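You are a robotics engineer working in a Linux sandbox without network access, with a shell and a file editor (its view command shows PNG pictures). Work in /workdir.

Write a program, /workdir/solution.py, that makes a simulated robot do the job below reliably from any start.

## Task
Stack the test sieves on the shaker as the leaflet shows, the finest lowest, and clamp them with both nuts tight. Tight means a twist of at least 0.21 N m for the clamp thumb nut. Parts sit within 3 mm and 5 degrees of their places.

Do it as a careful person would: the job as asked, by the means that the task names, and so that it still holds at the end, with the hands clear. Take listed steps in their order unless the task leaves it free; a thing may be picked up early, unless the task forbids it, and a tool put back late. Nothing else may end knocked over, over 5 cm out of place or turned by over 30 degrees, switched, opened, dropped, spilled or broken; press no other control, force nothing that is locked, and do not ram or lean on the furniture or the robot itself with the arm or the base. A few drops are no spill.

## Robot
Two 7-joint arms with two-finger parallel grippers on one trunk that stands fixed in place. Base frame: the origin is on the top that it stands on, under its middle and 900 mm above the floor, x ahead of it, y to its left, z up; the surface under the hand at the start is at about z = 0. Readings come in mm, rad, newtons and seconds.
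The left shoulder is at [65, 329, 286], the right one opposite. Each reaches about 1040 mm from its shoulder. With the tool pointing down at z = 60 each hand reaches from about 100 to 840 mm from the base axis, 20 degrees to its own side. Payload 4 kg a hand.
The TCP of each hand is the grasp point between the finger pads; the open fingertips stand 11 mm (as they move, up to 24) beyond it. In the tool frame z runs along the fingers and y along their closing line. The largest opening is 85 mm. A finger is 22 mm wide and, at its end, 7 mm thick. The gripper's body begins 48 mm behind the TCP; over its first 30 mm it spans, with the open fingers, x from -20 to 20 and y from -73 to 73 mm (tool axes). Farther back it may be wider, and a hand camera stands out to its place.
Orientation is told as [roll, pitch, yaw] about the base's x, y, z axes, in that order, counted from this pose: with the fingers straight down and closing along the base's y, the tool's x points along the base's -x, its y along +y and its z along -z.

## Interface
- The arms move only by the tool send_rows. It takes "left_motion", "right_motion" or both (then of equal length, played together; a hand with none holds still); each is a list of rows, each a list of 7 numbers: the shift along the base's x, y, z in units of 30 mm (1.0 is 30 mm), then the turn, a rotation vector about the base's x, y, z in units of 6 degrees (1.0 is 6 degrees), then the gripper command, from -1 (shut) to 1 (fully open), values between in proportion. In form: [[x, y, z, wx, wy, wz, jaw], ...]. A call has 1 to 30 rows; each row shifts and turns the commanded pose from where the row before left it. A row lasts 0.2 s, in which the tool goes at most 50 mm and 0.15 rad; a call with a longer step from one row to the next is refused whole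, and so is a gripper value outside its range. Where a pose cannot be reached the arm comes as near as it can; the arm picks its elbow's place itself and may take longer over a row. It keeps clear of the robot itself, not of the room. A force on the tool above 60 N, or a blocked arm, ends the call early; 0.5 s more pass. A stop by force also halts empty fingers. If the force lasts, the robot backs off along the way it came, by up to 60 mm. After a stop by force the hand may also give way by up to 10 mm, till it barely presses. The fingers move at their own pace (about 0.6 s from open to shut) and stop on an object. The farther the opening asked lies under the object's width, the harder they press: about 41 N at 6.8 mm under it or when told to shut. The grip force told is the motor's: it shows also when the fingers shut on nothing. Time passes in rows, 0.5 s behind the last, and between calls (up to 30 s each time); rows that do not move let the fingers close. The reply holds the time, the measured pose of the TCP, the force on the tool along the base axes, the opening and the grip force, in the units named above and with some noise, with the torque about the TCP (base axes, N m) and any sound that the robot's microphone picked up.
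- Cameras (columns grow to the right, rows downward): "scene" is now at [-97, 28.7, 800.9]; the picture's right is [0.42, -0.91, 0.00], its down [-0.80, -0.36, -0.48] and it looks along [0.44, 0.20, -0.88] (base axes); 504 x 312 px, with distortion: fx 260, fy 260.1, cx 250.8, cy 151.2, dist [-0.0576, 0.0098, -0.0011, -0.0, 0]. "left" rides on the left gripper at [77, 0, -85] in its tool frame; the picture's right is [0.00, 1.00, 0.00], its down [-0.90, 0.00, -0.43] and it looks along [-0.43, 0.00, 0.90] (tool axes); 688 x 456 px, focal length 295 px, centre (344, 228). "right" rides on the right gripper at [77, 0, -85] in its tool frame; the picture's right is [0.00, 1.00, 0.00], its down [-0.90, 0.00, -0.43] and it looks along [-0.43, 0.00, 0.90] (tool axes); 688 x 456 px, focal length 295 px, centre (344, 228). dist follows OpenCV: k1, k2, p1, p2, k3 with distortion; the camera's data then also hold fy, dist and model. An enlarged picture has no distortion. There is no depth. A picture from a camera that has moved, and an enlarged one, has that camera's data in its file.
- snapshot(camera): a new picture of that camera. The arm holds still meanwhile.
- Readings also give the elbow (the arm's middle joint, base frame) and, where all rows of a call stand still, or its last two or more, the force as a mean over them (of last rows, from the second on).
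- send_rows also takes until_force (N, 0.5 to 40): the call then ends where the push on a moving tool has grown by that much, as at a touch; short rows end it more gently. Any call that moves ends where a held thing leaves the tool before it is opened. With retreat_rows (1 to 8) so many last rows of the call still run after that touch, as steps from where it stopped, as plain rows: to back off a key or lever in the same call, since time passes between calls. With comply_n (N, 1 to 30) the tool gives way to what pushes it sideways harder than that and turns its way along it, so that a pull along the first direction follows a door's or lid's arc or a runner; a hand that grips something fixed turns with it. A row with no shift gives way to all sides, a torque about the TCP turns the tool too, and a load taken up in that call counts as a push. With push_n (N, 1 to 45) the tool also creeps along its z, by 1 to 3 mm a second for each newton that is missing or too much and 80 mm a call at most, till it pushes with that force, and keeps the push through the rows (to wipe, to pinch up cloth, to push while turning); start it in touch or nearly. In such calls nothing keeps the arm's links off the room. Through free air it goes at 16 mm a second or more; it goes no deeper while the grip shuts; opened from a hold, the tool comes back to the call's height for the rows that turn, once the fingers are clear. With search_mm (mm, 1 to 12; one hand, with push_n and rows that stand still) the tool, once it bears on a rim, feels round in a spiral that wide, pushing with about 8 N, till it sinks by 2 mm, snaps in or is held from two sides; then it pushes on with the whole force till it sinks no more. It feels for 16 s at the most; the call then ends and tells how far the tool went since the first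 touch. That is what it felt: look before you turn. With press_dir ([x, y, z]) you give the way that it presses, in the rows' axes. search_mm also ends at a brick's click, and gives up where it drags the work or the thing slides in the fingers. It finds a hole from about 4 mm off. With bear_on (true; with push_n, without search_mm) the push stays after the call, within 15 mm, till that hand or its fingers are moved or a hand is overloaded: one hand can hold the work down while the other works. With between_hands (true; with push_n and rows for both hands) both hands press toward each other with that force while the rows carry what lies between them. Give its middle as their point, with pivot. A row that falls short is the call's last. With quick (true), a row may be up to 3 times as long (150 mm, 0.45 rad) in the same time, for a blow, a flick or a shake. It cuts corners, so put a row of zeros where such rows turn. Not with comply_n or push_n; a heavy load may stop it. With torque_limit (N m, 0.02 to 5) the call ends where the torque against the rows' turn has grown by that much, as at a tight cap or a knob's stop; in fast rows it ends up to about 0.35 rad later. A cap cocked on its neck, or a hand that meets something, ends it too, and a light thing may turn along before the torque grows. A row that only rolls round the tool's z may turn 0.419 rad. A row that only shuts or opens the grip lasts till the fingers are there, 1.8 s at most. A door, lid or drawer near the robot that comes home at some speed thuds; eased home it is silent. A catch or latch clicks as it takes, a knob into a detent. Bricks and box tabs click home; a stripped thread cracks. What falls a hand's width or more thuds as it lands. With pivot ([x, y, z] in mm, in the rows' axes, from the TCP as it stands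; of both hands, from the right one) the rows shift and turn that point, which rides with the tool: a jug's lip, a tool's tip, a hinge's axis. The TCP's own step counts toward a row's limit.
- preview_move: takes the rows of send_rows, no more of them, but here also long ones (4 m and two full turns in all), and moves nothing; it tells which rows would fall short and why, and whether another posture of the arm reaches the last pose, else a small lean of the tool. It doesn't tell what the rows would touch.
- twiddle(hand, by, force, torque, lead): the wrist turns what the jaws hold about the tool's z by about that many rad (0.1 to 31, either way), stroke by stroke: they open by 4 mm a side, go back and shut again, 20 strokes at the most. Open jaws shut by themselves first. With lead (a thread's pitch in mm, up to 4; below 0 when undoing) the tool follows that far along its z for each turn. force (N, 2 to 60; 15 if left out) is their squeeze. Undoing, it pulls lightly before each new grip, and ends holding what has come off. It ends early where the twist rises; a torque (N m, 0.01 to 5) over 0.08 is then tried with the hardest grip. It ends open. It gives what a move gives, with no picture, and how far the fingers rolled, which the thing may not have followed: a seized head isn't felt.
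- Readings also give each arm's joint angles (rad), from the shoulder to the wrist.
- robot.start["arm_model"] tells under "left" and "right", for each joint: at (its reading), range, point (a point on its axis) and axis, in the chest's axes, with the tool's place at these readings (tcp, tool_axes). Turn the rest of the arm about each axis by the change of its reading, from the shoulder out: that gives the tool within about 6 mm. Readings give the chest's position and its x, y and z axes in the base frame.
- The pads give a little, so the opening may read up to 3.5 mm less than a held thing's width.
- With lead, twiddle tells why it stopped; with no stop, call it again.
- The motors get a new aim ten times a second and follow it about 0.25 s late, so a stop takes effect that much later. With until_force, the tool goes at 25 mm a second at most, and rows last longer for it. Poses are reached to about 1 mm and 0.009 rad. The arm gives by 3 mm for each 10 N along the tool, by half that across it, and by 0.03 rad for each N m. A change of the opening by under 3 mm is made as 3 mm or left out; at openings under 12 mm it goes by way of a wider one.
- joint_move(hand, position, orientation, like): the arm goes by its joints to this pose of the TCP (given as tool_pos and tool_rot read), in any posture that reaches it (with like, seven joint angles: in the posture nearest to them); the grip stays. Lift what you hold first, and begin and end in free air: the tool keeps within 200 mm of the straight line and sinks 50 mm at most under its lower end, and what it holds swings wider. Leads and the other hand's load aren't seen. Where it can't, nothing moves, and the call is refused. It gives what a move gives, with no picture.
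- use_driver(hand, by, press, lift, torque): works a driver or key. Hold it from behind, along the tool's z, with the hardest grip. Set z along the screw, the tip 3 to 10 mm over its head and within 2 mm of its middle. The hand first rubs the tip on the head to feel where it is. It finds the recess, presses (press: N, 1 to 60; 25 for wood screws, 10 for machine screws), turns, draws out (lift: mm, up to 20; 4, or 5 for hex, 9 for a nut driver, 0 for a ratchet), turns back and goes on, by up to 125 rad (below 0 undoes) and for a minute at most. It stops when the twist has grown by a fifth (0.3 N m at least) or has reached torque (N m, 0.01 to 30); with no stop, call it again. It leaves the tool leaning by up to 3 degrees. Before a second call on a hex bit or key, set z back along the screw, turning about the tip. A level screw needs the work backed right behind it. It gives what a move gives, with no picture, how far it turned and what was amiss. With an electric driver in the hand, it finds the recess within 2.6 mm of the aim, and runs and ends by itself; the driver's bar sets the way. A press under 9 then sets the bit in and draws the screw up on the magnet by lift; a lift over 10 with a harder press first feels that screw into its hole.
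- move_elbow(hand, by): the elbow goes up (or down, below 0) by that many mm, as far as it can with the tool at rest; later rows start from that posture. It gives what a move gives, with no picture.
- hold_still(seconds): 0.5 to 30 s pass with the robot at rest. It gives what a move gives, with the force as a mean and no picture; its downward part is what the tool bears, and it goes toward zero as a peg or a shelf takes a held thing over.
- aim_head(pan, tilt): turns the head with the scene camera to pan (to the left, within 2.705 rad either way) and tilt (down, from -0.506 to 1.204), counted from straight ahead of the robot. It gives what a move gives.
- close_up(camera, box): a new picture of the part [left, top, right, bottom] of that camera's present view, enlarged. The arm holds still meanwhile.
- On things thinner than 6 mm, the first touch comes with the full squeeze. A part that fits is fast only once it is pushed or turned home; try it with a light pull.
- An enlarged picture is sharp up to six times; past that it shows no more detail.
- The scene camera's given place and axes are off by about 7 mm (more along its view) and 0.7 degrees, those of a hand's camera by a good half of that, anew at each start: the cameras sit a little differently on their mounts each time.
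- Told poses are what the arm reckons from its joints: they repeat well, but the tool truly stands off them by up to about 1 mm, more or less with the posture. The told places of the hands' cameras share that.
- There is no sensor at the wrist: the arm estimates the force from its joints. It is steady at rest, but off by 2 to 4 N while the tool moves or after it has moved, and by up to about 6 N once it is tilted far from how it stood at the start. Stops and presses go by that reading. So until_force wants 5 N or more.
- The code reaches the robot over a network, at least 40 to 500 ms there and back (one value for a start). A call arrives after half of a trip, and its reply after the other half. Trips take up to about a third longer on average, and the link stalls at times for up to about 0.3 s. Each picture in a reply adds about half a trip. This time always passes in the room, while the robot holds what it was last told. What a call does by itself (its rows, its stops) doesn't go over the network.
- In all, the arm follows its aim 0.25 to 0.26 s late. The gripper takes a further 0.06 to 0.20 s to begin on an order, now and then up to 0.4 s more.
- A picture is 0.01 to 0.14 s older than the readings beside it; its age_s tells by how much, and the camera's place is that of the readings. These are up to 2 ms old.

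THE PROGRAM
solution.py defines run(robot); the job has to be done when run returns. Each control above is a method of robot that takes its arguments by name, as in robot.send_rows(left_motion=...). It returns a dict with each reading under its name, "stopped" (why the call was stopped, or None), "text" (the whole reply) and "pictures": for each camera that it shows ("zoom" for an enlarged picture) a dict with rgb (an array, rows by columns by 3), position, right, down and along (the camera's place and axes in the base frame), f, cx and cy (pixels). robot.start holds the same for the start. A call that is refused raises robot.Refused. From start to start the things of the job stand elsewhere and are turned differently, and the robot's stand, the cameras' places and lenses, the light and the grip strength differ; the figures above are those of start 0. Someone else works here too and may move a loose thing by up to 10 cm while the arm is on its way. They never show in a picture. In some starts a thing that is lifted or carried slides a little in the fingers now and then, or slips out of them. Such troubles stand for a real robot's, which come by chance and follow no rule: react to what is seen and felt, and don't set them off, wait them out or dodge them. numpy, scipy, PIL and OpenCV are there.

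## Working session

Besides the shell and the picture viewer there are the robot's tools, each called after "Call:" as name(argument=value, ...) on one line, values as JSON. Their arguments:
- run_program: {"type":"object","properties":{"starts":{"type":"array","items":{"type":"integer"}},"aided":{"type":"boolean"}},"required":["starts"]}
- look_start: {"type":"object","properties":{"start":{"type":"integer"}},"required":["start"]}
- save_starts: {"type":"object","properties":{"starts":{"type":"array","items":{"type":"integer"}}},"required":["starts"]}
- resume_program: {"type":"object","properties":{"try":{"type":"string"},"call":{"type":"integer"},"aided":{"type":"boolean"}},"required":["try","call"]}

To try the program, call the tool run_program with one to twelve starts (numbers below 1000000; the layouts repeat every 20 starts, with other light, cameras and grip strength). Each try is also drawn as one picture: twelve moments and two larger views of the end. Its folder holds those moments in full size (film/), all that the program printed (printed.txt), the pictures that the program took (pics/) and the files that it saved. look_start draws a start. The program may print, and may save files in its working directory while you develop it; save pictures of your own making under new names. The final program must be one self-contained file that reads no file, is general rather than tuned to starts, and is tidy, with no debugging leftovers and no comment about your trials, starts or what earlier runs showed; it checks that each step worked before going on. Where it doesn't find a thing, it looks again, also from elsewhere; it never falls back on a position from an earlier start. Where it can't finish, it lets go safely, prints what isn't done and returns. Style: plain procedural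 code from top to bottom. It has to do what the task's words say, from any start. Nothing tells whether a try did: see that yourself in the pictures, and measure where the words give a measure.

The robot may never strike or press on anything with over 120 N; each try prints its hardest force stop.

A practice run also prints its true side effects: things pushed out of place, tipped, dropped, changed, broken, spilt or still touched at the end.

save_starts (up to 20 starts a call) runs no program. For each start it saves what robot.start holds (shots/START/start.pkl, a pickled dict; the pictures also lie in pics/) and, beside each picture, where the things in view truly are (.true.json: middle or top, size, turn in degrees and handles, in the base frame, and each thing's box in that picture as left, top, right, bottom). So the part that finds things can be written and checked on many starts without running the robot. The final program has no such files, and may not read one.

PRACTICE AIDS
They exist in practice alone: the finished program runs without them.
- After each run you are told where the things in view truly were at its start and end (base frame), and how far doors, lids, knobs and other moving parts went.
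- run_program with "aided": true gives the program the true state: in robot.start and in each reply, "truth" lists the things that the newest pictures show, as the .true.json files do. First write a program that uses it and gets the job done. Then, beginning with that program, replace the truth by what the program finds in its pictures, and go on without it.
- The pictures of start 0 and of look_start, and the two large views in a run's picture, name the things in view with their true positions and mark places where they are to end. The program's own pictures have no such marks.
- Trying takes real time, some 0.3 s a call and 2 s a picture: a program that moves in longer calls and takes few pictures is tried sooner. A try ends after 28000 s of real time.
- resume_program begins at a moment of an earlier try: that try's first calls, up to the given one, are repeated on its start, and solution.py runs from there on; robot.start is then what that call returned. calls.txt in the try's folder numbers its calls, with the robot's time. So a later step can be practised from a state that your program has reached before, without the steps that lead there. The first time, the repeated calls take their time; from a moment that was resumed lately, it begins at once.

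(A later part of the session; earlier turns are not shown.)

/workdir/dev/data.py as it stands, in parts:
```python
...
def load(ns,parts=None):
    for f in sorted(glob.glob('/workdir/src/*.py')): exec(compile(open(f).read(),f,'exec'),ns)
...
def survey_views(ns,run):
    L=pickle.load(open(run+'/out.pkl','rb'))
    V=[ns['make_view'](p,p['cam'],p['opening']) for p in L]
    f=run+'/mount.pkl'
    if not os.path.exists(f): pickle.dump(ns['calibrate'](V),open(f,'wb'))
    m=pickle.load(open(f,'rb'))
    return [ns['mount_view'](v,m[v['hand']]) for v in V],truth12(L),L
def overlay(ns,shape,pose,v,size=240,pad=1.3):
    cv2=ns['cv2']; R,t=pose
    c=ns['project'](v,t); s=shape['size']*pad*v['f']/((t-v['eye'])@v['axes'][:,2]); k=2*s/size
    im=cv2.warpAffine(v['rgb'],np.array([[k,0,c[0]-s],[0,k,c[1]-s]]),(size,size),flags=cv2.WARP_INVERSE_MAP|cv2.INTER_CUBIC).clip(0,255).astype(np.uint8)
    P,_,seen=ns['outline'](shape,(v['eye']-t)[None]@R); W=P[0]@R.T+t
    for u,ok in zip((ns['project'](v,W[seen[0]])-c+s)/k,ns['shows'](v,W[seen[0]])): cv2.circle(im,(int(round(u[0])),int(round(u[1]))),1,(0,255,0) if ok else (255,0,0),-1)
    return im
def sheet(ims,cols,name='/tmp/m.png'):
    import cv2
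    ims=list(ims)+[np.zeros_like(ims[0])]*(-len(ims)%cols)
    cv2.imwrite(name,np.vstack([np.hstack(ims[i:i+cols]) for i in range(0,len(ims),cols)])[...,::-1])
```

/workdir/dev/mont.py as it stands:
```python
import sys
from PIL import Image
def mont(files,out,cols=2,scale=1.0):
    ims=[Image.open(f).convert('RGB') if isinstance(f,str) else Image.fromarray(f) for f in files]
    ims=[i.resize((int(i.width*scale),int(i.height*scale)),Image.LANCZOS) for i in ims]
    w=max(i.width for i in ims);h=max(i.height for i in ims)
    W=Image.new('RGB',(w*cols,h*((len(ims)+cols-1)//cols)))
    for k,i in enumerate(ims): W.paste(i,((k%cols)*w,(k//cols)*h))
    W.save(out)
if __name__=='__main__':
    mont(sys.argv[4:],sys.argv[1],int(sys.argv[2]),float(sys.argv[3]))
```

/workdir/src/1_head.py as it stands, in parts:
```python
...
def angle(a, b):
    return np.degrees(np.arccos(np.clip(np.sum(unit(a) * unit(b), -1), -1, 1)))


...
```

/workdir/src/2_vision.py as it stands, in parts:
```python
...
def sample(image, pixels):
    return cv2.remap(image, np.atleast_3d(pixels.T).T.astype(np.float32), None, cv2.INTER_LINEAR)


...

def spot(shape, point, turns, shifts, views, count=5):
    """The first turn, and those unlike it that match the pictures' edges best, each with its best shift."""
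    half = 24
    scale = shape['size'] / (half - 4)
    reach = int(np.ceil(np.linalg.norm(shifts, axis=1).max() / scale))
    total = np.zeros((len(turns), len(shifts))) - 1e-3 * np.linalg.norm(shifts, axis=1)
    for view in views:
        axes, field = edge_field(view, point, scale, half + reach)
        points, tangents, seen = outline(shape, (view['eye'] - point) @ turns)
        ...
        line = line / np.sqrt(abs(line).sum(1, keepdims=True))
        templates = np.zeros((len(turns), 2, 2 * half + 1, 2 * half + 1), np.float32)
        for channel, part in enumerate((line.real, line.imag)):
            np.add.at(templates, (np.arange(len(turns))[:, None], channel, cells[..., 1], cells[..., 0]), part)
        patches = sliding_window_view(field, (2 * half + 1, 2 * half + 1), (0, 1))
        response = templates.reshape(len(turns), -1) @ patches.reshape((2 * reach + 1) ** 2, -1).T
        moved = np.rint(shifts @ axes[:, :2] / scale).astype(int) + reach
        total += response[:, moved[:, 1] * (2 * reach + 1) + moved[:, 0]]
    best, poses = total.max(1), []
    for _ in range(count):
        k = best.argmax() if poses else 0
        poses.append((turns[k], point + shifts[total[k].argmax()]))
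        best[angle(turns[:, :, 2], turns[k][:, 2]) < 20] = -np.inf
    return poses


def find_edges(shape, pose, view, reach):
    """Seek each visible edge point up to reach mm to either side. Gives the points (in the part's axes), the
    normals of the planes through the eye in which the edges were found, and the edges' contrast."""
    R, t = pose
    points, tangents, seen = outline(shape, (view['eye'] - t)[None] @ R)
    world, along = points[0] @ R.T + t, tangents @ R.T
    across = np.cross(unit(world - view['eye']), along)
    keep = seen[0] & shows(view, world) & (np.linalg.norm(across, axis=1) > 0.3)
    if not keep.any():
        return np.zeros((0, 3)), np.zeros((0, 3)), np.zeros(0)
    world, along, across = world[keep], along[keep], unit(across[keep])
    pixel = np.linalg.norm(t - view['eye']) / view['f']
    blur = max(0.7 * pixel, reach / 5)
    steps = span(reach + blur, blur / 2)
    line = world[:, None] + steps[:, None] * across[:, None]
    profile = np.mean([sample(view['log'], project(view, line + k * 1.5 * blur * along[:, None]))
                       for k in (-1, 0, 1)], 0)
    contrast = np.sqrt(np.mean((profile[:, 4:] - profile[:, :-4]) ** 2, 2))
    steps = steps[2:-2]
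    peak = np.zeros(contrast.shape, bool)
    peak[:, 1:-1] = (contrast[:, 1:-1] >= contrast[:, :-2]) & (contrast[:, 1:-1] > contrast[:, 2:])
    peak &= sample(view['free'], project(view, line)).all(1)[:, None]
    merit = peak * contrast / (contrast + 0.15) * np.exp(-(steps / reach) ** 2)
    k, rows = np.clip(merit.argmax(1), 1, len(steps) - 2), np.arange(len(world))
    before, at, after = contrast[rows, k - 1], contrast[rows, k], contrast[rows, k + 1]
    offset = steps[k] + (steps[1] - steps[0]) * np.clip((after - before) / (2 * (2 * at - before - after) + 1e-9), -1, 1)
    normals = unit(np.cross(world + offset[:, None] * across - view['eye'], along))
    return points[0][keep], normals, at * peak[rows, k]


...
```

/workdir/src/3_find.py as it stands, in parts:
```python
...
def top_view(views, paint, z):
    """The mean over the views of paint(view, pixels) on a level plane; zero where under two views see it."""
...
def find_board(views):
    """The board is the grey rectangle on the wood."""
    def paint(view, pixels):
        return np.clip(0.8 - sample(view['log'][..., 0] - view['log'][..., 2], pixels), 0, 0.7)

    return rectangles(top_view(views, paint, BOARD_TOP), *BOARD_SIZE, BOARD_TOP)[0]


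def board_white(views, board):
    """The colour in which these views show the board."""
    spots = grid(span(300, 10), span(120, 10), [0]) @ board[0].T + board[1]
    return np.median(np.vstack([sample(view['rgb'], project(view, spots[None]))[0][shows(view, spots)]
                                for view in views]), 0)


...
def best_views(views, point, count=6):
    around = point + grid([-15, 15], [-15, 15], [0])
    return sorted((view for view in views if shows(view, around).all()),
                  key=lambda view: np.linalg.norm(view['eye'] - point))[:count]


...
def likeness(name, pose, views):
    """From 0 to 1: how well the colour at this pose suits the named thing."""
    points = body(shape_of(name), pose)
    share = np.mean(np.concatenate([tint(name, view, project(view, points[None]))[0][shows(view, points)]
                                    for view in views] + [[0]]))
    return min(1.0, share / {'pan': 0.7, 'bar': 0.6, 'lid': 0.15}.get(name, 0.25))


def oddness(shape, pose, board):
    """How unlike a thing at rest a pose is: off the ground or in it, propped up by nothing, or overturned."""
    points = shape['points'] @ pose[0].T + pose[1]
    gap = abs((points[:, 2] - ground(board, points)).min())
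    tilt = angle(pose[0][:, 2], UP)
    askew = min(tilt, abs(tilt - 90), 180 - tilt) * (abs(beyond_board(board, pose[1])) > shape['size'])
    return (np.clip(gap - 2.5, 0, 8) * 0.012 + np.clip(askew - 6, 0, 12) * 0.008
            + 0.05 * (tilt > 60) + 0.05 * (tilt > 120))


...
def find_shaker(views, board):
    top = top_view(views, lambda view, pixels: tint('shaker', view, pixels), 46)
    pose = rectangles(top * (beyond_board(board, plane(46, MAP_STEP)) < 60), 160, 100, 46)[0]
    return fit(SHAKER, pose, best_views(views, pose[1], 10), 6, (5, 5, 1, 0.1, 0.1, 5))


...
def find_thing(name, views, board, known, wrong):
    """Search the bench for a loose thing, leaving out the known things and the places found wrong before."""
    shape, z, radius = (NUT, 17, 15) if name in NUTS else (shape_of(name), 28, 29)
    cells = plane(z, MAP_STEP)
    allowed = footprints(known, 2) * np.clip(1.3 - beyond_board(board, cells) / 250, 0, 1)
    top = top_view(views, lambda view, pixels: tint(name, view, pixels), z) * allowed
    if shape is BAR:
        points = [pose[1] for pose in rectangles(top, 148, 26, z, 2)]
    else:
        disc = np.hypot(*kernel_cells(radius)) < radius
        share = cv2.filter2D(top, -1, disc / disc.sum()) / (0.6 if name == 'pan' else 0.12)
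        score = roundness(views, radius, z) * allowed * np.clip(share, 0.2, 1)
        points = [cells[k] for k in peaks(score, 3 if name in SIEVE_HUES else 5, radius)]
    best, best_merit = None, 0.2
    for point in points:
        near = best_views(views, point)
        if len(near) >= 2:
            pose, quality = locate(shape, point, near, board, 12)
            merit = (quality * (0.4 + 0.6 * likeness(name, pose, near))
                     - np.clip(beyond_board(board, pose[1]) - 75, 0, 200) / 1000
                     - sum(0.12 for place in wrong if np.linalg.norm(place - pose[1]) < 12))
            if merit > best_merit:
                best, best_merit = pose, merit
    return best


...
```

```bash
cd /workdir && cat src/6_job.py; cat dev/data.py dev/t5.py dev/par.sh dev/t2.py
```

```text
# ---------------------------------------------------------------- the steps of the job

SURVEY = [((415, -200, 330), (0, 20, 0)), ((350, -60, 330), (25, 15, -20)), ((310, -380, 330), (0, 20, -90)),
          ((230, -150, 340), (0, 20, -180)), ((280, -60, 340), (25, 10, -180)), ((330, -170, 340), (0, 20, -270)),
          ((330, -140, 340), (0, -10, -270))]
GOOD_FIT = 0.3
TIGHTENING_TORQUE = 0.33
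THREAD_PITCH = 1.25
TIGHT_NUT_HEIGHT = 228.5


def survey(w):
    """Look over the bench with both hands, each time from somewhat other places, and find what is still loose."""
    views = []
    offset = yawed(140 * w['surveys']) @ [25.0 * bool(w['surveys']), 0, 0] + [0, 30, 0]
    w['surveys'] += 1
    for hand in sorted(HANDS, key=w['parked'].get):
        back_out(w, hand)
        set_jaw(w, hand, 85)
        side = HANDS[hand]
        for (x, y, z), (roll, pitch, yaw) in SURVEY:
            try:
                go(w, hand, [(tool_axes(side * roll, pitch, side * yaw), offset + [x, side * y, z])])
                views.append(look(w, hand))
            except Trouble as trouble:
                print('One view is left out:', trouble)
    if not w['white']:
        w['mount'] = calibrate(views)
        views = [mount_view(view, w['mount'][view['hand']]) for view in views]
        w['board'] = find_board(views)
        w['white'] = {hand: board_white([view for view in views if view['hand'] == hand], w['board']) for hand in HANDS}
    for view in views:
        view['white'] = w['white'][view['hand']]
    shaker, quality = find_shaker(views, w['board'])
    if quality < 0.2:
        raise Trouble('the shaker is not to be seen')
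    w['shaker'], w['things'] = (yawed(np.degrees(np.arctan2(shaker[0][1, 0], shaker[0][0, 0]))), shaker[1]), {}
    for name in [*SIEVE_HUES, 'bar', 'lid', 'pan', *NUTS]:
        if name not in w['placed']:
            pose = find_thing(name, views, w['board'], {'shaker': w['shaker'], **w['things']}, w['wrong'].get(name, []))
            if pose is not None:
                w['things'][name] = pose
    if 'bar' in w['things'] and not len(w['rests']):
        R, t = w['things']['bar']
        w['rests'] = grid([-43, -40, -37, 37, 40, 43], span(18, 3), [-5]) @ R.T + t
    w['clutter'] = clutter(views, w['board'], w['things'])
    w['stale'] = False


def inspect(w, hand, name, within):
    """Measure a loose thing closely where it is thought to lie."""
    shape, point = shape_of(name), w['things'][name][1]
    view = look(w, hand, point, shape['size'] + within + 4)
    (R, t), quality = locate(shape, point, [view], w['board'], within)
    if quality < GOOD_FIT or likeness(name, (R, t), [view]) < 0.3:
        w['wrong'].setdefault(name, []).append(point)
        w['stale'] = True
        raise Trouble(f'the {name} is not where it was seen')
    if angle(R[:, 2], UP) < 4:
        R = aligning(R[:, 2], UP) @ R
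    points = shape['points'] @ R.T + t
    gap = (points[:, 2] - ground(w['board'], points)).min()
    if abs(gap) < 4:
        t = t + (t - view['eye']) * gap / (view['eye'][2] - t[2])
    w['things'][name] = R, t
    return R, t


def pick(w, name):
    """Take a thing: look at it from close by, come down on it by feel, look once more, and close the fingers."""
    shape = shape_of(name)
    plan = plan_grasp(w, name, w['things'][name])
    for _ in range(3):
        hand, before = plan['hand'], plan['grasp']
        w['trying'] = hand, before[0]
        go(w, hand, plan['way'])
        set_jaw(w, hand, plan['opening'])
        pose = inspect(w, hand, name, 22 if name in w['unsure'] else 13)
        w['unsure'].discard(name)
        plan = plan_grasp(w, name, pose, plan)
        if plan['hand'] == hand and angle(plan['grasp'][0].T, before[0].T).max() < 16:
            break
    else:
        raise Trouble(f'the {name} looks different from each side')
    R, t = plan['grasp']
    w['jaw'][hand], w['way_back'][hand] = plan['opening'], list(plan['way'])
    glide(w, hand, plan['way'][-1])
    glide(w, hand, (R, t - 45 * R[:, 2]))
    for _ in range(3):
        if not glide(w, hand, (R, t), 5, touch=7) or np.linalg.norm(w['aim'][hand][1] - t) < 2.5:
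            break
        if pressing(w, hand):
            w['stale'] = True
            raise Trouble(f'the fingers touched something on the way to the {name}')
    view = look(w, hand, pose[1], shape['size'] + 12)
    now, quality = fit(shape, pose, [view], 3, (3, 3, 3, 4, 4, 4))
    if quality < GOOD_FIT * 0.7 or likeness(name, now, [view]) < 0.3:
        w['stale'] = True
        raise Trouble(f'the {name} has been moved')
    set_jaw(w, hand, 0)
    if abs(opening_of(w, hand) - plan['width']) > 4:
        set_jaw(w, hand, plan['opening'])
        w['stale'] = True
        raise Trouble(f'the fingers did not close on the {name}')
    R_held, t_held = compose(inverse(view['tool']), now)
    w['held'] = {'name': name, 'hand': hand, 'width': plan['width'], 'pose': (R_held, t_held * [1, 0, 1])}
    del w['things'][name]
    glide(w, hand, (R, t + 15 * UP), 15)
    back_out(w, hand)


def pressing(w, hand):
    """After a stop at a touch: whether something is really in the way, so that going on stops again at once."""
    R, t = w['aim'][hand]
    return glide(w, hand, (R, t + 2 * R[:, 2]), 1, touch=5)


def measure_held(w):
    """See how the thing sits in the fingers now; it may have slid or turned between the pads."""
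    held = w['held']
    shape, hand = shape_of(held['name']), held['hand']
    view = look(w, hand, compose(tool_pose(w, hand), held['pose'])[1], shape['size'] + 12)
    axes, (R, t) = view['tool'][0], compose(view['tool'], held['pose'])
    turns = turn(np.outer(np.radians(sorted(span(45, 3), key=abs)), axes[:, 1])) @ R
    ray = unit(t - view['eye'])
    shifts = np.outer(span(12, 0.7), np.cross(ray, axes[:, 1]))
    starts = [(R, t)] + [pose for depth in (-5, 0, 5, 10) for pose in spot(shape, t + depth * ray, turns, shifts, [view], 2)]
    pose, quality = max((fit(shape, start, [view], 2.5, (6, 1, 6, 2, 10, 2), axes) for start in starts),
                        key=lambda found: found[1])
    if quality < GOOD_FIT:
        raise Trouble(f"the {held['name']} cannot be made out in the fingers")
    held['pose'] = compose(inverse(view['tool']), pose)


def measure_seat(w, hand, name, seat):
    """Sight what the thing is to sit on, and give the seat's pose as this hand sees it."""
    R, t = seat
    if name in NUTS or name == 'bar':
        shape, base = ONE_TIP if name in NUTS else BOTH_TIPS, np.r_[t[:2], ROD_TOP]
        views = [look(w, hand, tip, 16) for tip in ([base] if name in NUTS else rods(w))]
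    else:
        shape, base = (SHAKER, np.r_[t[:2], 46]) if name == 'pan' else (SIEVE, t - UP * (19 if name == 'lid' else 20))
        views = [look(w, hand, base, 45)]
    starts = [(R, base + shift) for shift in grid([0, -2.5, 2.5], [0, -2.5, 2.5], [0])]
    spread = (4, 4, 0.7, 0.05, 0.05, 2 if name == 'bar' else 0.05)
    (R, found), quality = max((fit(shape, start, views, 2, spread) for start in starts), key=lambda found: found[1])
    if quality < GOOD_FIT * 0.7:
        w['stale'] = True
        raise Trouble(f'the seat for the {name} is not where it was seen')
    return R, t + (found - base) * [1, 1, name in NUTS or name == 'bar']


def let_go(w, opening):
    hand, w['held'] = w['held']['hand'], None
    set_jaw(w, hand, opening)


def set_down(w):
    """Put the held thing on a free place of the board, as upright as the hand can, to take it afresh."""
    held = w['held']
    hand, name = held['hand'], held['name']
    way, (R, t) = plan_setting_down(w)
    go(w, hand, way)
    w['way_back'][hand].append(way[-1])
    for _ in range(3):
        if not glide(w, hand, (R, t - UP), 2, touch=5) or w['aim'][hand][1][2] < t[2] + 4:
            break
    w['things'][name] = compose(w['aim'][hand], held['pose'])
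    if angle(w['things'][name][0][:, 2], UP) < 50:
        R, t = w['things'][name]
        w['things'][name] = aligning(R[:, 2], UP) @ R, np.r_[t[:2], BOARD_TOP - shape_of(name)['points'][:, 2].min()]
    w['unsure'].add(name)
    let_go(w, held['width'] + 14)
    back_out(w, hand)


def lower_into(w, seat):
    """Lower the held thing into its seat by feel; tells by how much it stays above."""
    held = w['held']
    hand = held['hand']
    R, t = tool_for(held, seat, w['aim'][hand][0])
    clear = 42 if held['name'] == 'bar' else 25
    glide(w, hand, (R, t + clear * UP), 30)
    measure_held(w)
    R, t = tool_for(held, seat, w['aim'][hand][0])
    glide(w, hand, (R, t + (clear - 14) * UP), 5)
    for _ in range(3):
        touched = glide(w, hand, (R, t - 4 * UP), 1, touch=6)
        above = w['aim'][hand][1][2] - t[2]
        if not touched or above < 2.5:
            break
    return above


def place(w, name):
    """Put the held thing in its seat and let go; gives the seat, or None if the thing has to be taken afresh."""
    held = w['held']
    hand = held['hand']
    measure_held(w)
    seat = seat_of(w, name, hand)
    way = plan_placing(w, seat)
    if way is None:
        return None
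    go(w, hand, way)
    for _ in range(3):
        seat = measure_seat(w, hand, name, seat)
        measure_held(w)
        R, t = tool_for(held, seat, way[-1][0])
        hover = (R, np.r_[t[:2], HOVER_HEIGHT])
        w['way_back'][hand][1:] = [way[-1]]
        glide(w, hand, hover)
        w['way_back'][hand].append(hover)
        if lower_into(w, seat) < 3.5:
            let_go(w, held['width'] + 8)
            return seat
        glide(w, hand, hover)
        w['way_back'][hand].pop()
        glide(w, hand, way[-1])
    return None


def check_seated(w, hand, name, seat, height):
    """Back off and see that a thing sits where it belongs."""
    R, t = w['aim'][hand]
    glide(w, hand, (R, t + 45 * UP), 15)
    shape = shape_of(name)
    view = look(w, hand, seat[1], shape['size'] + 10)
    starts = [(seat[0], np.r_[seat[1][:2], height + up]) for up in (0, 3, 6)]
    (R, t), quality = max((fit(shape, start, [view], 2.5, (1.5, 1.5, 4, 5, 5, 1)) for start in starts),
                          key=lambda found: found[1])
    back_out(w, hand)
    if quality < GOOD_FIT * 0.7:
        w['stale'] = True
        raise Trouble(f'the {name} is not to be seen in its place')
    if np.linalg.norm(t - np.r_[seat[1][:2], height]) > 2.5 or angle(R[:, 2], UP) > 4:
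        w['things'][name] = R, t
        raise Trouble(f'the {name} does not sit right')


def screw_down(w, hand, seat):
    """Turn the nut that sits on the rod's tip down till it is tight."""
    R = w['aim'][hand][0]
    w['jaw'][hand] = 44
    glide(w, hand, (aligning(R[:, 2], -UP) @ R, seat[1] + UP * (fingertip(30) - 3)), 3)
    for _ in range(7):
        w['reply'] = w['robot'].twiddle(hand=hand, by=30, lead=THREAD_PITCH, torque=TIGHTENING_TORQUE)
        w['aim'][hand] = tool_pose(w, hand)
        if 'torque' in (w['reply']['stopped'] or ''):
            w['way_back'][hand] = [(w['aim'][hand][0], np.r_[seat[1][:2], HOVER_HEIGHT + 10])]
            return
    raise Trouble('the nut does not get tight')


def install(w, name):
    """Bring one thing from wherever it lies to its place; tells whether it is there now."""
    if w['stale'] or name not in w['things']:
        survey(w)
    if name not in w['things']:
        raise Trouble(f'the {name} is not to be seen')
    pick(w, name)
    hand = w['held']['hand']
    seat = place(w, name)
    if seat is None:
        set_down(w)
        return False
    if name in NUTS:
        screw_down(w, hand, seat)
    check_seated(w, hand, name, seat, TIGHT_NUT_HEIGHT if name in NUTS else seat[1][2])
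    if name in NUTS:
        w['used_rods'].append(seat[1])
    w['placed'].append(name)
    return True


def recover(w, name):
    """After a trouble: put down what is held, and get the hands up."""
    if w['trying']:
        w['failed'].setdefault(name, []).append(w['trying'])
    for _ in range(2):
        try:
            if w['held']:
                set_down(w)
            for hand in HANDS:
                back_out(w, hand)
            return
        except Trouble as trouble:
            print('While backing off:', trouble)


def run(robot):
    start = robot.start
    chest = np.array(start['chest position'], float)
    w = {'robot': robot, 'reply': start, 'lens': start['pictures'],
         'shoulder': {hand: chest + np.array(start['arm_model'][hand]['point'][0]) * [1, 1, 0] for hand in HANDS},
         'jaw': dict.fromkeys(HANDS, 85), 'parked': dict.fromkeys(HANDS, False), 'way_back': {hand: [] for hand in HANDS},
         'mount': {}, 'white': {}, 'surveys': 0, 'stale': True, 'things': {}, 'rests': np.zeros((0, 3)),
         'held': None, 'placed': [], 'used_rods': [], 'wrong': {}, 'failed': {}, 'unsure': set(), 'trying': None}
    w['aim'] = {hand: tool_pose(w, hand) for hand in HANDS}
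    steps = [*STACK, 'bar', *NUTS]
    for name in steps:
        for _ in range(8):
            w['trying'] = None
            try:
                if install(w, name):
                    break
            except Trouble as trouble:
                print('Trouble:', trouble)
                recover(w, name)
        else:
            break
    for hand in HANDS:
        park(w, hand)
    missing = [name for name in steps if name not in w['placed']]
    print('Not done: ' + ', '.join(missing) if missing else 'The sieves are stacked and both nuts are tight.')
import sys,glob,pickle,json,time,os
import numpy as np
np.set_printoptions(precision=2,suppress=True,linewidth=190)
def load(ns,parts=None):
    for f in sorted(glob.glob('/workdir/src/*.py')): exec(compile(open(f).read(),f,'exec'),ns)
NAMES=['shaker','pan','200 um sieve','400 um sieve','600 um sieve','800 um sieve','1000 um sieve','1200 um sieve','lid','bar','first nut','second nut']
def truth12(L):
    best=max([p['truth'] for p in L if p.get('truth')],key=lambda t:sum(x['name'] in('sieve shaker','catch pan','test sieve','sieve lid','clamp bar','clamp thumb nut') for x in t))
    return dict(zip(NAMES,best[:12]))
def survey_views(ns,run):
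    L=pickle.load(open(run+'/out.pkl','rb'))
    V=[ns['make_view'](p,p['cam'],p['opening']) for p in L]
    f=run+'/mount.pkl'
    if not os.path.exists(f): pickle.dump(ns['calibrate'](V),open(f,'wb'))
    m=pickle.load(open(f,'rb'))
    return [ns['mount_view'](v,m[v['hand']]) for v in V],truth12(L),L
def overlay(ns,shape,pose,v,size=240,pad=1.3):
    cv2=ns['cv2']; R,t=pose
    c=ns['project'](v,t); s=shape['size']*pad*v['f']/((t-v['eye'])@v['axes'][:,2]); k=2*s/size
    im=cv2.warpAffine(v['rgb'],np.array([[k,0,c[0]-s],[0,k,c[1]-s]]),(size,size),flags=cv2.WARP_INVERSE_MAP|cv2.INTER_CUBIC).clip(0,255).astype(np.uint8)
    P,_,seen=ns['outline'](shape,(v['eye']-t)[None]@R); W=P[0]@R.T+t
    for u,ok in zip((ns['project'](v,W[seen[0]])-c+s)/k,ns['shows'](v,W[seen[0]])): cv2.circle(im,(int(round(u[0])),int(round(u[1]))),1,(0,255,0) if ok else (255,0,0),-1)
    return im
def sheet(ims,cols,name='/tmp/m.png'):
    import cv2
    ims=list(ims)+[np.zeros_like(ims[0])]*(-len(ims)%cols)
    cv2.imwrite(name,np.vstack([np.hstack(ims[i:i+cols]) for i in range(0,len(ims),cols)])[...,::-1])
import sys; sys.path.insert(0,'dev')
from data import *
load(globals())
ims=[]
for run in sorted(glob.glob('runs/010_*'))[int(sys.argv[1])::2]:
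    f=run+'/w.pkl'
    if not os.path.exists(f):
        V,T,L=survey_views(globals(),run)
        w={'shoulder':{h:np.array([60,-330.*s,285.7]) for h,s in HANDS.items()},'placed':[],'used_rods':[],'failed':{},'things':{}}
        w['board']=find_board(V)
        wh={h:board_white([v for v in V if v['hand']==h],w['board']) for h in HANDS}
        for v in V: v['white']=wh[v['hand']]
        w['shaker']=find_shaker(V,w['board'])[0]
        for n in [*SIEVE_HUES,'bar','lid','pan',*NUTS]: w['things'][n]=find_thing(n,V,w['board'],{'shaker':w['shaker'],**w['things']},[])
        R,t=w['things']['bar']; w['rests']=grid([-43,-40,-37,37,40,43],span(18,3),[-5])@R.T+t
        w['clutter']=clutter(V,w['board'],w['things']); w['rgb']=np.dstack([top_view(V,lambda v,p:sample(v['rgb'][...,c],p),20) for c in range(3)]).astype(np.uint8)
        w['T']=T; pickle.dump(w,open(f,'wb'))
    w=pickle.load(open(f,'rb')); s=run[-2:]; t0=time.time(); im=w['rgb'].copy()
    im[...,2]=np.where(w['clutter']>0,np.clip(120+w['clutter']/2,0,255),im[...,2]); im[...,0]=np.where(w['clutter']>0,np.clip(w['clutter'],0,255),im[...,0])
    for n in [*STACK,'bar',*NUTS]:
        pose=w['things'][n]
        try:
            p=plan_grasp(w,n,pose); R,t=p['grasp']; fr=room(room_map(w,n),gripper_points(p['opening']),R,t)
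            s+='|%s %d° %s l%d s%d r%d'%(n[:4],angle(pose[0][:,2],UP),p['hand'][0],round(angle(R[:,2],-pose[0][:,2])),round(angle(R[:,2],-UP)),fr)
            px=lambda q:tuple(int(x) for x in ((R@q+t)[:2]-[-60,-620])/2)
            c=(255,0,0) if p['hand']=='left' else (0,160,0)
            cv2.line(im,px([0,-p['opening']/2-31,-25]),px([0,p['opening']/2+31,-25]),c,1); cv2.line(im,px([0,0,0]),px([96,0,-100]),c,1)
            w['held']={'name':n,'hand':p['hand'],'width':p['width'],'pose':compose(inverse(p['grasp']),pose)}
            del w['things'][n]
            way=plan_placing(w,seat_of(w,n,p['hand']))
            if way is None:
                way,g=plan_setting_down(w); s+=' DOWN%d'%angle(g[0]@w['held']['pose'][0][:,2],UP)
        except Trouble as e: s+='|%s %s'%(n[:4],e); w['things'].pop(n,0)
        w['placed'].append(n)
    print(s,'%.0fs'%(time.time()-t0)); ims.append(im[60:-30,40:])
sheet(ims,6,f'/tmp/m{sys.argv[1]}.png')
export OMP_NUM_THREADS=1 OPENBLAS_NUM_THREADS=1; python3 $1 0 ${@:2} > /tmp/a.txt 2>&1 & python3 $1 1 ${@:2} > /tmp/b.txt 2>&1; wait; cat /tmp/a.txt /tmp/b.txt
import sys; sys.path.insert(0,'dev')
from data import *
load(globals())
for run in sorted(glob.glob('runs/010_*'))[int(sys.argv[1])::2]:
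    V,T,L=survey_views(globals(),run); t0=time.time()
    board=find_board(V)
    for h in('left','right'):
        wh=board_white([v for v in V if v['hand']==h],board)
        for v in V:
            if v['hand']==h: v['white']=wh
    sh,q=find_shaker(V,board)
    taken=[('shaker',sh)]; s=''
    for n in [*SIEVE_HUES,'bar','lid','pan',*NUTS]:
        F=find_thing(n,V,board,taken)[1:]
        d=lambda f:min(np.linalg.norm(f[0][1]-T[m]['centre']) for m in (NUTS if n in NUTS else [n]))
        good=[f for f in F if d(f)<12]; bad=[f for f in F if d(f)>=25]
        key=lambda f:f[1]
        g=max(good,key=key) if good else None; b=max(bad,key=key) if bad else (0,0)
        if g: taken.append((n,g[0]))
        s+='|%s '%n[:4]+('%.0f %d° %.2f'%(d(g),angle(g[0][0][:,2],UP),g[1]) if g else 'MISS')+(' (%.2f@%d,%d)'%(b[1],*b[0][1][:2]) if b[1]>.2 else '')
    print(run[-2:],s,'%.0fs'%(time.time()-t0))
```

```bash
cd /workdir && cat /tmp/a.txt /tmp/b.txt | tail -20; ls runs/010_*/w.pkl; cat > dev/t2.py <<'E'
import sys; sys.path.insert(0,'dev')
from data import *
load(globals())
for run in sorted(glob.glob('runs/010_*'))[int(sys.argv[1])::2]:
    V,T,L=survey_views(globals(),run); t0=time.time()
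    board=find_board(V)
    for h in('left','right'):
        wh=board_white([v for v in V if v['hand']==h],board)
        for v in V:
            if v['hand']==h: v['white']=wh
    sh,q=find_shaker(V,board)
    taken={'shaker':sh}; s=''
    for n in [*SIEVE_HUES,'bar','lid','pan',*NUTS]:
        p=find_thing(n,V,board,taken,[])
        if p is None: s+='|%s MISS'%n[:4]; continue
        m=min(NUTS if n in NUTS else [n],key=lambda m:np.linalg.norm(p[1]-T[m]['centre']))
        taken[n]=p
        s+='|%s %.0f %d/%d°'%(n[:4],np.linalg.norm(p[1]-T[m]['centre']),angle(p[0][:,2],UP),T[m].get('tilt',0))
    print(run[-2:],s,'%.0fs'%(time.time()-t0))
E
bash dev/par.sh dev/t2.py
```

```text
    filled = (body(shape_of(name), pose)[:, :2] - cells[0, 0, :2]) / MAP_STEP
              ~~~~^^^^^^^^^^^^^^^^^^^^^^
  File "/workdir/src/3_find.py", line 112, in body
    return np.vstack([points[inside(shape, points, -0.1)], shape['points']]) @ pose[0].T + pose[1]
                                                                               ~~~~^^^
TypeError: 'NoneType' object is not subscriptable
Traceback (most recent call last):
  File "/workdir/dev/t5.py", line 14, in <module>
    for n in [*SIEVE_HUES,'bar','lid','pan',*NUTS]: w['things'][n]=find_thing(n,V,w['board'],{'shaker':w['shaker'],**w['things']},[])
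                                                                   ~~~~~~~~~~^^^^^^^^^^^^^^^^^^^^^^^^^^^^^^^^^^^^^^^^^^^^^^^^^^^^^^^^
  File "/workdir/src/3_find.py", line 163, in find_thing
    allowed = footprints(known, 2) * np.clip(1.3 - beyond_board(board, cells) / 250, 0, 1)
              ~~~~~~~~~~^^^^^^^^^^
  File "/workdir/src/3_find.py", line 154, in footprints
    filled = (body(shape_of(name), pose)[:, :2] - cells[0, 0, :2]) / MAP_STEP
              ~~~~^^^^^^^^^^^^^^^^^^^^^^
  File "/workdir/src/3_find.py", line 112, in body
    return np.vstack([points[inside(shape, points, -0.1)], shape['points']]) @ pose[0].T + pose[1]
                                                                               ~~~~^^^
TypeError: 'NoneType' object is not subscriptable
20 |200  2 0/0°|400  3 0/0°|600  1 2/0°|800  1 0/0°|1000 1 0/0°|1200 2 1/0°|bar MISS|lid 2 2/0°|pan 2 0/0°|firs 2 2/0°|seco 2 25/27° 38s
23 |200  408 0/0°|400  1 0/0°|600  0 1/0°|800  305 1/0°|1000 MISS|1200 1 179/0°|bar MISS|lid 0 2/0°|pan 1 2/0°|firs 2 5/0°|seco 0 21/24° 36s
25 |200  1 0/0°|400  1 1/0°|600  1 0/0°|800  1 28/26°|1000 1 1/0°|1200 1 3/0°|bar MISS|lid 1 3/0°|pan 1 1/0°|firs 2 3/0°|seco 1 7/0° 37s
27 |200  1 0/0°|400  2 1/0°|600  2 5/0°|800  1 0/0°|1000 2 0/0°|1200 1 2/0°|bar MISS|lid 2 2/0°|pan 2 0/0°|firs 2 1/0°|seco 1 34/28° 36s
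32 |200  1 1/0°|400  4 2/0°|600  2 1/0°|800  3 1/0°|1000 0 1/0°|1200 3 26/26°|bar MISS|lid 1 0/0°|pan 3 0/0°|firs 1 2/0°|seco 2 2/0° 38s
38 |200  1 0/0°|400  0 2/0°|600  0 0/0°|800  1 1/0°|1000 1 0/0°|1200 0 1/0°|bar MISS|lid 1 1/0°|pan 1 1/0°|firs 1 5/0°|seco 3 94/90° 38s
21 |200  2 0/0°|400  3 0/0°|600  3 26/24°|800  2 26/0°|1000 1 1/0°|1200 2 0/0°|bar MISS|lid 2 21/0°|pan 4 0/0°|firs 1 6/0°|seco 1 6/0° 38s
24 |200  3 1/0°|400  0 23/26°|600  1 2/0°|800  1 0/0°|1000 2 1/0°|1200 0 0/0°|bar MISS|lid 2 1/0°|pan 1 0/0°|firs 1 4/0°|seco 2 1/0° 37s
26 |200  2 0/0°|400  1 0/0°|600  5 3/20°|800  1 1/0°|1000 1 3/0°|1200 1 0/0°|bar MISS|lid 1 1/0°|pan 1 1/0°|firs 1 43/46°|seco 2 5/0° 38s
31 |200  3 0/0°|400  1 2/0°|600  3 3/0°|800  2 2/0°|1000 3 3/0°|1200 9 23/0°|bar MISS|lid 2 1/0°|pan 2 1/0°|firs 2 2/0°|seco 7 108/90° 37s
35 |200  2 0/0°|400  2 0/0°|600  3 1/0°|800  1 1/0°|1000 1 0/0°|1200 1 26/24°|bar MISS|lid 2 1/0°|pan 2 1/0°|firs 1 3/0°|seco 1 45/44° 36s
39 |200  3 1/0°|400  1 4/0°|600  1 178/0°|800  1 3/0°|1000 2 0/0°|1200 1 1/0°|bar MISS|lid 1 2/0°|pan 1 24/27°|firs 2 3/0°|seco 2 12/0° 38sls: cannot access 'runs/010_*/w.pkl': No such file or directory
```

```bash
cd /workdir && python3 - <<'E'
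s=open('src/2_vision.py').read()
old=s[s.index("    best, poses = total.max(1), []"):s.index("def find_edges")]
new='''    best, chosen, axis = total.max(1), {0}, turns[:, :, 0 if shape is BAR else 2]
    for _ in range(count):
        chosen.add(best.argmax())
        best[angle(axis, axis[best.argmax()]) < 20] = -np.inf
    return [(turns[k], point + shifts[total[k].argmax()]) for k in sorted(chosen)]


'''
s=s.replace(old,new).replace("shifts, views, count=5)","shifts, views, count=4)")
open('src/2_vision.py','w').write(s)
E
cat > dev/t6.py <<'E'
import sys; sys.path.insert(0,'dev')
from data import *
load(globals())
run='runs/010_start23'
V,T,L=survey_views(globals(),run)
board=find_board(V)
for h in('left','right'):
    wh=board_white([v for v in V if v['hand']==h],board); print(h,wh)
    for v in V:
        if v['hand']==h: v['white']=wh
sh,q=find_shaker(V,board)
_loc=locate
def locate(*a):
    r=_loc(*a); print('   cand',a[1],r[0][1],'%.2f tilt %.0f like %.2f'%(r[1],angle(r[0][0][:,2],UP),likeness(n,r[0],a[2]))); return r
taken={'shaker':sh}
for n in SIEVE_HUES:
    print(n,T[n]['centre']); p=find_thing(n,V,board,taken,[])
    if p: taken[n]=p
rgb=np.dstack([top_view(V,lambda v,p:sample(v['rgb'][...,c],p),20) for c in range(3)]).astype(np.uint8)
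cv2.imwrite('/tmp/m.png',cv2.resize(rgb[...,::-1],None,fx=1.5,fy=1.5))
E
python3 dev/t6.py
```

```text
left [173.16 166.83 155.31]
right [161.7  153.96 141.28]
200 um sieve [353.0, 233.0, 25.0]
   cand [354. 236.  28.] [353.21 232.61  26.42] 0.25 tilt 179 like 1.00
   cand [464.  40.  28.] [463.67  39.43  24.63] 0.56 tilt 1 like 0.00
   cand [ 230. -158.   28.] [ 230.51 -156.64   26.22] 0.63 tilt 1 like 0.00
400 um sieve [423.0, -168.0, 25.0]
   cand [ 424. -170.   28.] [ 423.29 -167.63   24.75] 0.54 tilt 0 like 1.00
   cand [464.  40.  28.] [463.67  39.43  24.63] 0.56 tilt 1 like 0.00
   cand [ 600. -356.   28.] [ 587.28 -340.89   52.53] 0.21 tilt 49 like 1.00
600 um sieve [249.0, 133.0, 25.0]
   cand [250. 136.  28.] [249.33 133.22  25.1 ] 0.47 tilt 1 like 1.00
   cand [464.  40.  28.] [463.67  39.43  24.63] 0.56 tilt 1 like 0.00
   cand [ 306. -312.   28.] [ 307.01 -310.02   23.52] 0.34 tilt 179 like 0.00
800 um sieve [230.0, -157.0, 25.0]
   cand [464.  40.  28.] [463.67  39.43  24.63] 0.56 tilt 1 like 0.00
   cand [ 306. -312.   28.] [ 307.01 -310.02   23.52] 0.34 tilt 179 like 0.00
   cand [354. 236.  28.] [353.21 232.61  26.42] 0.25 tilt 179 like 0.00
1000 um sieve [463.0, 39.0, 25.0]
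   cand [ 306. -312.   28.] [ 307.01 -310.02   23.52] 0.34 tilt 179 like 0.00
   cand [354. 236.  28.] [353.21 232.61  26.42] 0.25 tilt 179 like 0.00
   cand [ 330. -190.   28.] [ 330.27 -187.13   23.54] 0.44 tilt 2 like 0.00
1200 um sieve [307.0, -310.0, 25.0]
   cand [ 306. -312.   28.] [ 307.01 -310.02   23.52] 0.34 tilt 179 like 1.00
   cand [ 308. -284.   28.] [ 307.2  -297.53   39.07] 0.21 tilt 37 like 1.00
   cand [354. 236.  28.] [353.21 232.61  26.42] 0.25 tilt 179 like 0.00
```

```bash
cd /workdir && cat > dev/t6.py <<'E'
import sys; sys.path.insert(0,'dev')
from data import *
load(globals())
run='runs/010_start23'
V,T,L=survey_views(globals(),run)
ims=[]
for n in ['200 um sieve','1200 um sieve','800 um sieve']:
    t=np.array(T[n]['centre']); near=best_views(V,t)
    p,q=fit(SIEVE,(np.eye(3),t),near,2); print(n,p[1]-t,angle(p[0][:,2],UP),q)
    ims+=[overlay(globals(),SIEVE,p,v,200) for v in near]+[np.zeros((200,200,3),np.uint8)]*(6-len(near))
sheet(ims,6)
E
python3 dev/t6.py
```

```text
200 um sieve [ 0.13 -0.05 -0.52] 1.087546670166147 0.26448765069858243
1200 um sieve [ 0.09 -0.2  -0.98] 1.0245951757092153 0.489727178514771
800 um sieve [0.49 0.34 1.18] 0.9856192300015765 0.6277970148667747
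```

View /tmp/m.png

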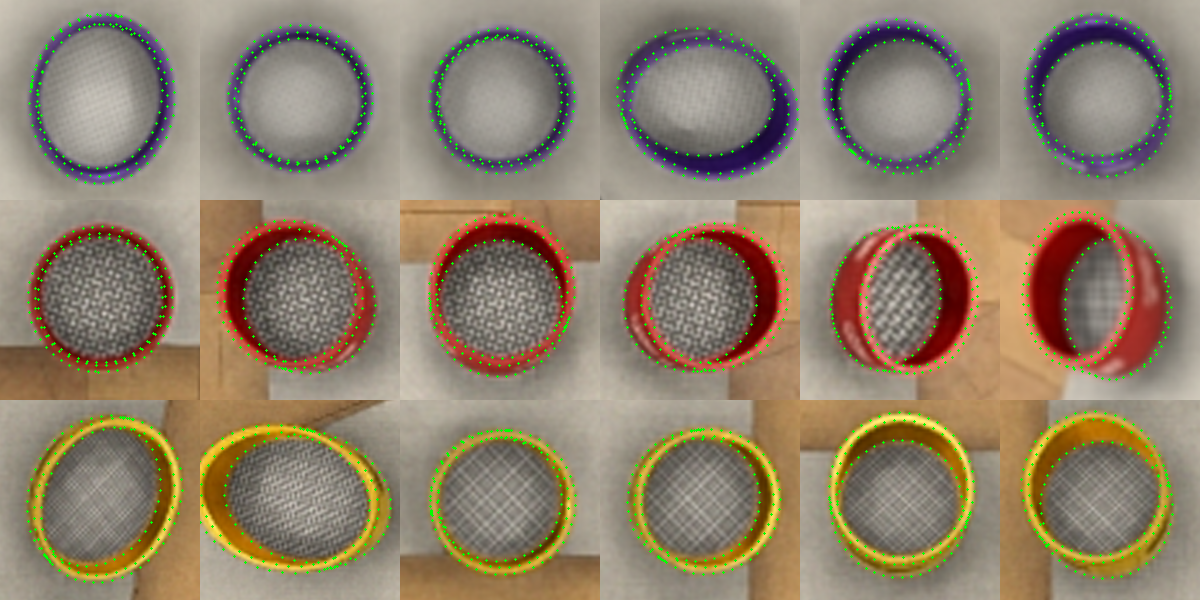

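```bash
cd /workdir && python3 - <<'E'
s=open('src/3_find.py').read()
s=s.replace("""            merit = (quality * (0.4 + 0.6 * likeness(name, pose, near))
""","""            merit = (quality * max(likeness(name, pose, near), 0.0 if name in SIEVE_HUES else 0.4)
""")
s=s.replace("best, best_merit = None, 0.2","best, best_merit = None, 0.12")
s=s.replace("0.05 * (tilt > 60) + 0.05 * (tilt > 120)","0.05 * (tilt > 60) + 0.12 * (tilt > 120)")
open('src/3_find.py','w').write(s)
E
bash dev/par.sh dev/t2.py; bash dev/par.sh dev/t5.py
```

```text
20 |200  2 0/0°|400  3 0/0°|600  1 2/0°|800  1 0/0°|1000 1 0/0°|1200 2 1/0°|bar 3 0/0°|lid 2 2/0°|pan 2 0/0°|firs 2 2/0°|seco 2 25/27° 36s
23 |200  1 15/0°|400  1 0/0°|600  0 1/0°|800  1 0/0°|1000 1 1/0°|1200 1 30/0°|bar 4 0/0°|lid 0 2/0°|pan 1 2/0°|firs 2 5/0°|seco 2 5/0° 35s
25 |200  1 0/0°|400  1 1/0°|600  1 0/0°|800  1 28/26°|1000 1 1/0°|1200 1 3/0°|bar 2 0/0°|lid 1 3/0°|pan 1 1/0°|firs 1 3/0°|seco 1 7/0° 36s
27 |200  1 0/0°|400  2 1/0°|600  2 5/0°|800  1 0/0°|1000 2 0/0°|1200 1 2/0°|bar 5 0/0°|lid 2 2/0°|pan 2 0/0°|firs 2 1/0°|seco 1 34/28° 35s
32 |200  1 1/0°|400  4 2/0°|600  2 1/0°|800  3 1/0°|1000 0 1/0°|1200 3 26/26°|bar 1 0/0°|lid 1 0/0°|pan 3 0/0°|firs 1 2/0°|seco 2 2/0° 35s
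38 |200  1 0/0°|400  0 2/0°|600  0 0/0°|800  1 1/0°|1000 1 0/0°|1200 0 1/0°|bar 3 1/0°|lid 1 1/0°|pan 1 1/0°|firs 1 5/0°|seco 3 94/90° 35s
21 |200  2 0/0°|400  3 0/0°|600  3 26/24°|800  2 26/0°|1000 1 1/0°|1200 2 0/0°|bar 3 0/0°|lid 2 21/0°|pan 4 0/0°|firs 2 4/0°|seco 2 4/0° 37s
24 |200  3 1/0°|400  0 23/26°|600  1 2/0°|800  1 0/0°|1000 2 1/0°|1200 0 0/0°|bar 4 0/0°|lid 2 1/0°|pan 1 0/0°|firs 1 4/0°|seco 2 1/0° 36s
26 |200  2 0/0°|400  1 0/0°|600  0 16/20°|800  1 1/0°|1000 1 3/0°|1200 1 0/0°|bar 2 0/0°|lid 1 0/0°|pan 1 1/0°|firs 1 43/46°|seco 2 5/0° 37s
31 |200  3 0/0°|400  1 2/0°|600  3 3/0°|800  2 2/0°|1000 3 3/0°|1200 9 23/0°|bar 3 0/0°|lid 2 1/0°|pan 2 1/0°|firs 2 2/0°|seco 8 109/90° 36s
35 |200  2 0/0°|400  2 0/0°|600  3 1/0°|800  1 1/0°|1000 1 0/0°|1200 1 26/24°|bar 1 0/0°|lid 2 1/0°|pan 2 1/0°|firs 1 3/0°|seco 1 45/44° 33s
39 |200  3 1/0°|400  1 4/0°|600  3 3/0°|800  1 3/0°|1000 2 0/0°|1200 1 1/0°|bar 6 2/0°|lid 1 2/0°|pan 1 24/27°|firs 2 3/0°|seco 1 8/0° 32s
20|pan 0° l l0 s1 r29|200  0° r l0 s1 r20|400  0° l l0 s1 r60|600  2° r l10 s12 r45|800  0° l l0 s1 r59|1000 0° r l0 s1 r60|1200 1° l l0 s1 r60|lid 2° l l0 s2 r31|bar 0° r l0 s1 r23|firs 2° r l10 s12 r18|seco 25° l l20 s17 r60 DOWN0 10s
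23|pan 2° l l0 s2 r34|200  15° r l0 s16 r55|400  0° l l0 s0 r30|600  1° r l0 s1 r60|800  0° l l0 s1 r56|1000 1° r l0 s1 r9|1200 30° l l0 s30 r58|lid 2° r l0 s3 r17|bar 0° l l0 s1 r16|firs 5° l l0 s5 r6|seco 5° l l0 s6 r40 10s
25|pan 1° l l0 s2 r51|200  0° r l0 s0 r12|400  1° l l0 s1 r51|600  0° r l10 s11 r22|800  28° l l30 s4 r60 DOWN0|1000 1° r l0 s1 r50|1200 3° l l0 s4 r60|lid 3° r l0 s4 r24|bar 0° r l0 s0 r18|firs 3° r l0 s3 r30|seco 7° l l10 s17 r6 10s
27|pan 0° l l0 s1 r58|200  0° r l10 s10 r18 DOWN0|400  1° l l0 s2 r34|600  5° r l0 s5 r32|800  0° l l0 s1 r44|1000 0° r l0 s1 r38|1200 2° l l0 s2 r60|lid 2° r l0 s2 r11|bar 0° r l0 s1 r14|firs 1° r l0 s1 r60|seco there is no room to take the second nut 11s
32|pan 0° l l10 s11 r10 DOWN0|200  1° r l0 s1 r17|400  2° l l0 s2 r60|600  1° r l0 s1 r43|800  1° l l0 s1 r24|1000 1° r l0 s1 r60|1200 26° l l20 s7 r60|lid 0° r l10 s11 r20|bar 0° r l0 s1 r26|firs 2° r l10 s11 r60|seco 2° l l10 s12 r26 13s
38|pan 1° l l10 s11 r18 DOWN0|200  0° r l0 s1 r22|400  2° l l0 s3 r50|600  0° r l0 s1 r15|800  1° l l0 s2 r60|1000 0° r l0 s1 r60|1200 1° l l0 s2 r60|lid 1° l l0 s2 r25|bar 1° r l0 s1 r30|firs 5° r l10 s16 r13|seco 94° l l40 s54 r13 DOWN0 13s
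21|pan 0° l l0 s1 r34|200  0° r l0 s0 r40|400  0° l l0 s1 r60|600  26° r l20 s7 r32 DOWN0|800  26° l l0 s26 r23|1000 1° r l0 s1 r30|1200 0° l l0 s0 r60|lid 21° l l20 s5 r4 DOWN0|bar 0° l l0 s0 r14|firs 4° r l0 s4 r60|seco 4° l l10 s14 r28 13s
24|pan 0° r l0 s1 r36|200  1° r l0 s1 r22|400  23° l l20 s4 r32 DOWN0|600  2° r l0 s2 r52|800  0° l l0 s1 r48|1000 1° r l0 s1 r20|1200 0° l l0 s0 r60|lid 1° l l0 s2 r20|bar 0° r l0 s1 r16|firs 4° l l0 s5 r53|seco 1° r l10 s11 r21 12s
26|pan 1° r l0 s1 r40|200  0° r l10 s10 r16 DOWN0|400  0° l l0 s0 r38|600  16° r l20 s4 r50 DOWN0|800  1° l l0 s1 r10|1000 3° r l0 s3 r41|1200 0° l l0 s1 r60|lid 0° r l0 s1 r45|bar 0° l l0 s1 r14|firs 43° l l60 s24 r19 DOWN4|seco 5° r l0 s5 r57 15s
31|pan 1° l l0 s2 r60|200  0° r l0 s1 r34|400  2° l l0 s3 r60|600  3° r l0 s3 r60|800  2° r l0 s2 r15|1000 3° l l0 s4 r24|1200 23° l l10 s14 r20|lid 1° r l0 s1 r60|bar 0° l l0 s1 r14|firs 2° r l0 s3 r60|seco there is no room to take the second nut 8s
35|pan 1° l l0 s1 r60|200  0° r l0 s1 r20|400  0° l l0 s1 r60|600  1° r l0 s1 r58|800  1° r l0 s2 r8|1000 0° r l0 s1 r20|1200 26° r l10 s33 r30|lid 1° r l10 s9 r25|bar 0° r l0 s0 r14|firs 3° l l10 s13 r11|seco 45° r l50 s16 r24 DOWN4 10s
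39|pan 24° r l20 s17 r14 DOWN0|200  1° r l0 s2 r40|400  4° l l0 s5 r36|600  3° r l0 s3 r60|800  3° l l0 s3 r47|1000 0° r l0 s1 r14|1200 1° l l0 s1 r60|lid 2° r l10 s12 r60|bar 2° r l0 s2 r12|firs 3° l l10 s8 r59|seco 8° l l0 s8 r60 12s
```

```bash
cd /workdir && python3 dev/mont.py /tmp/m.png 1 0.8 /tmp/m0.png /tmp/m1.png; python3 -c "
import cv2; print(cv2.imread('/tmp/m.png').shape)"
```

```text
(896, 1680, 3)
```

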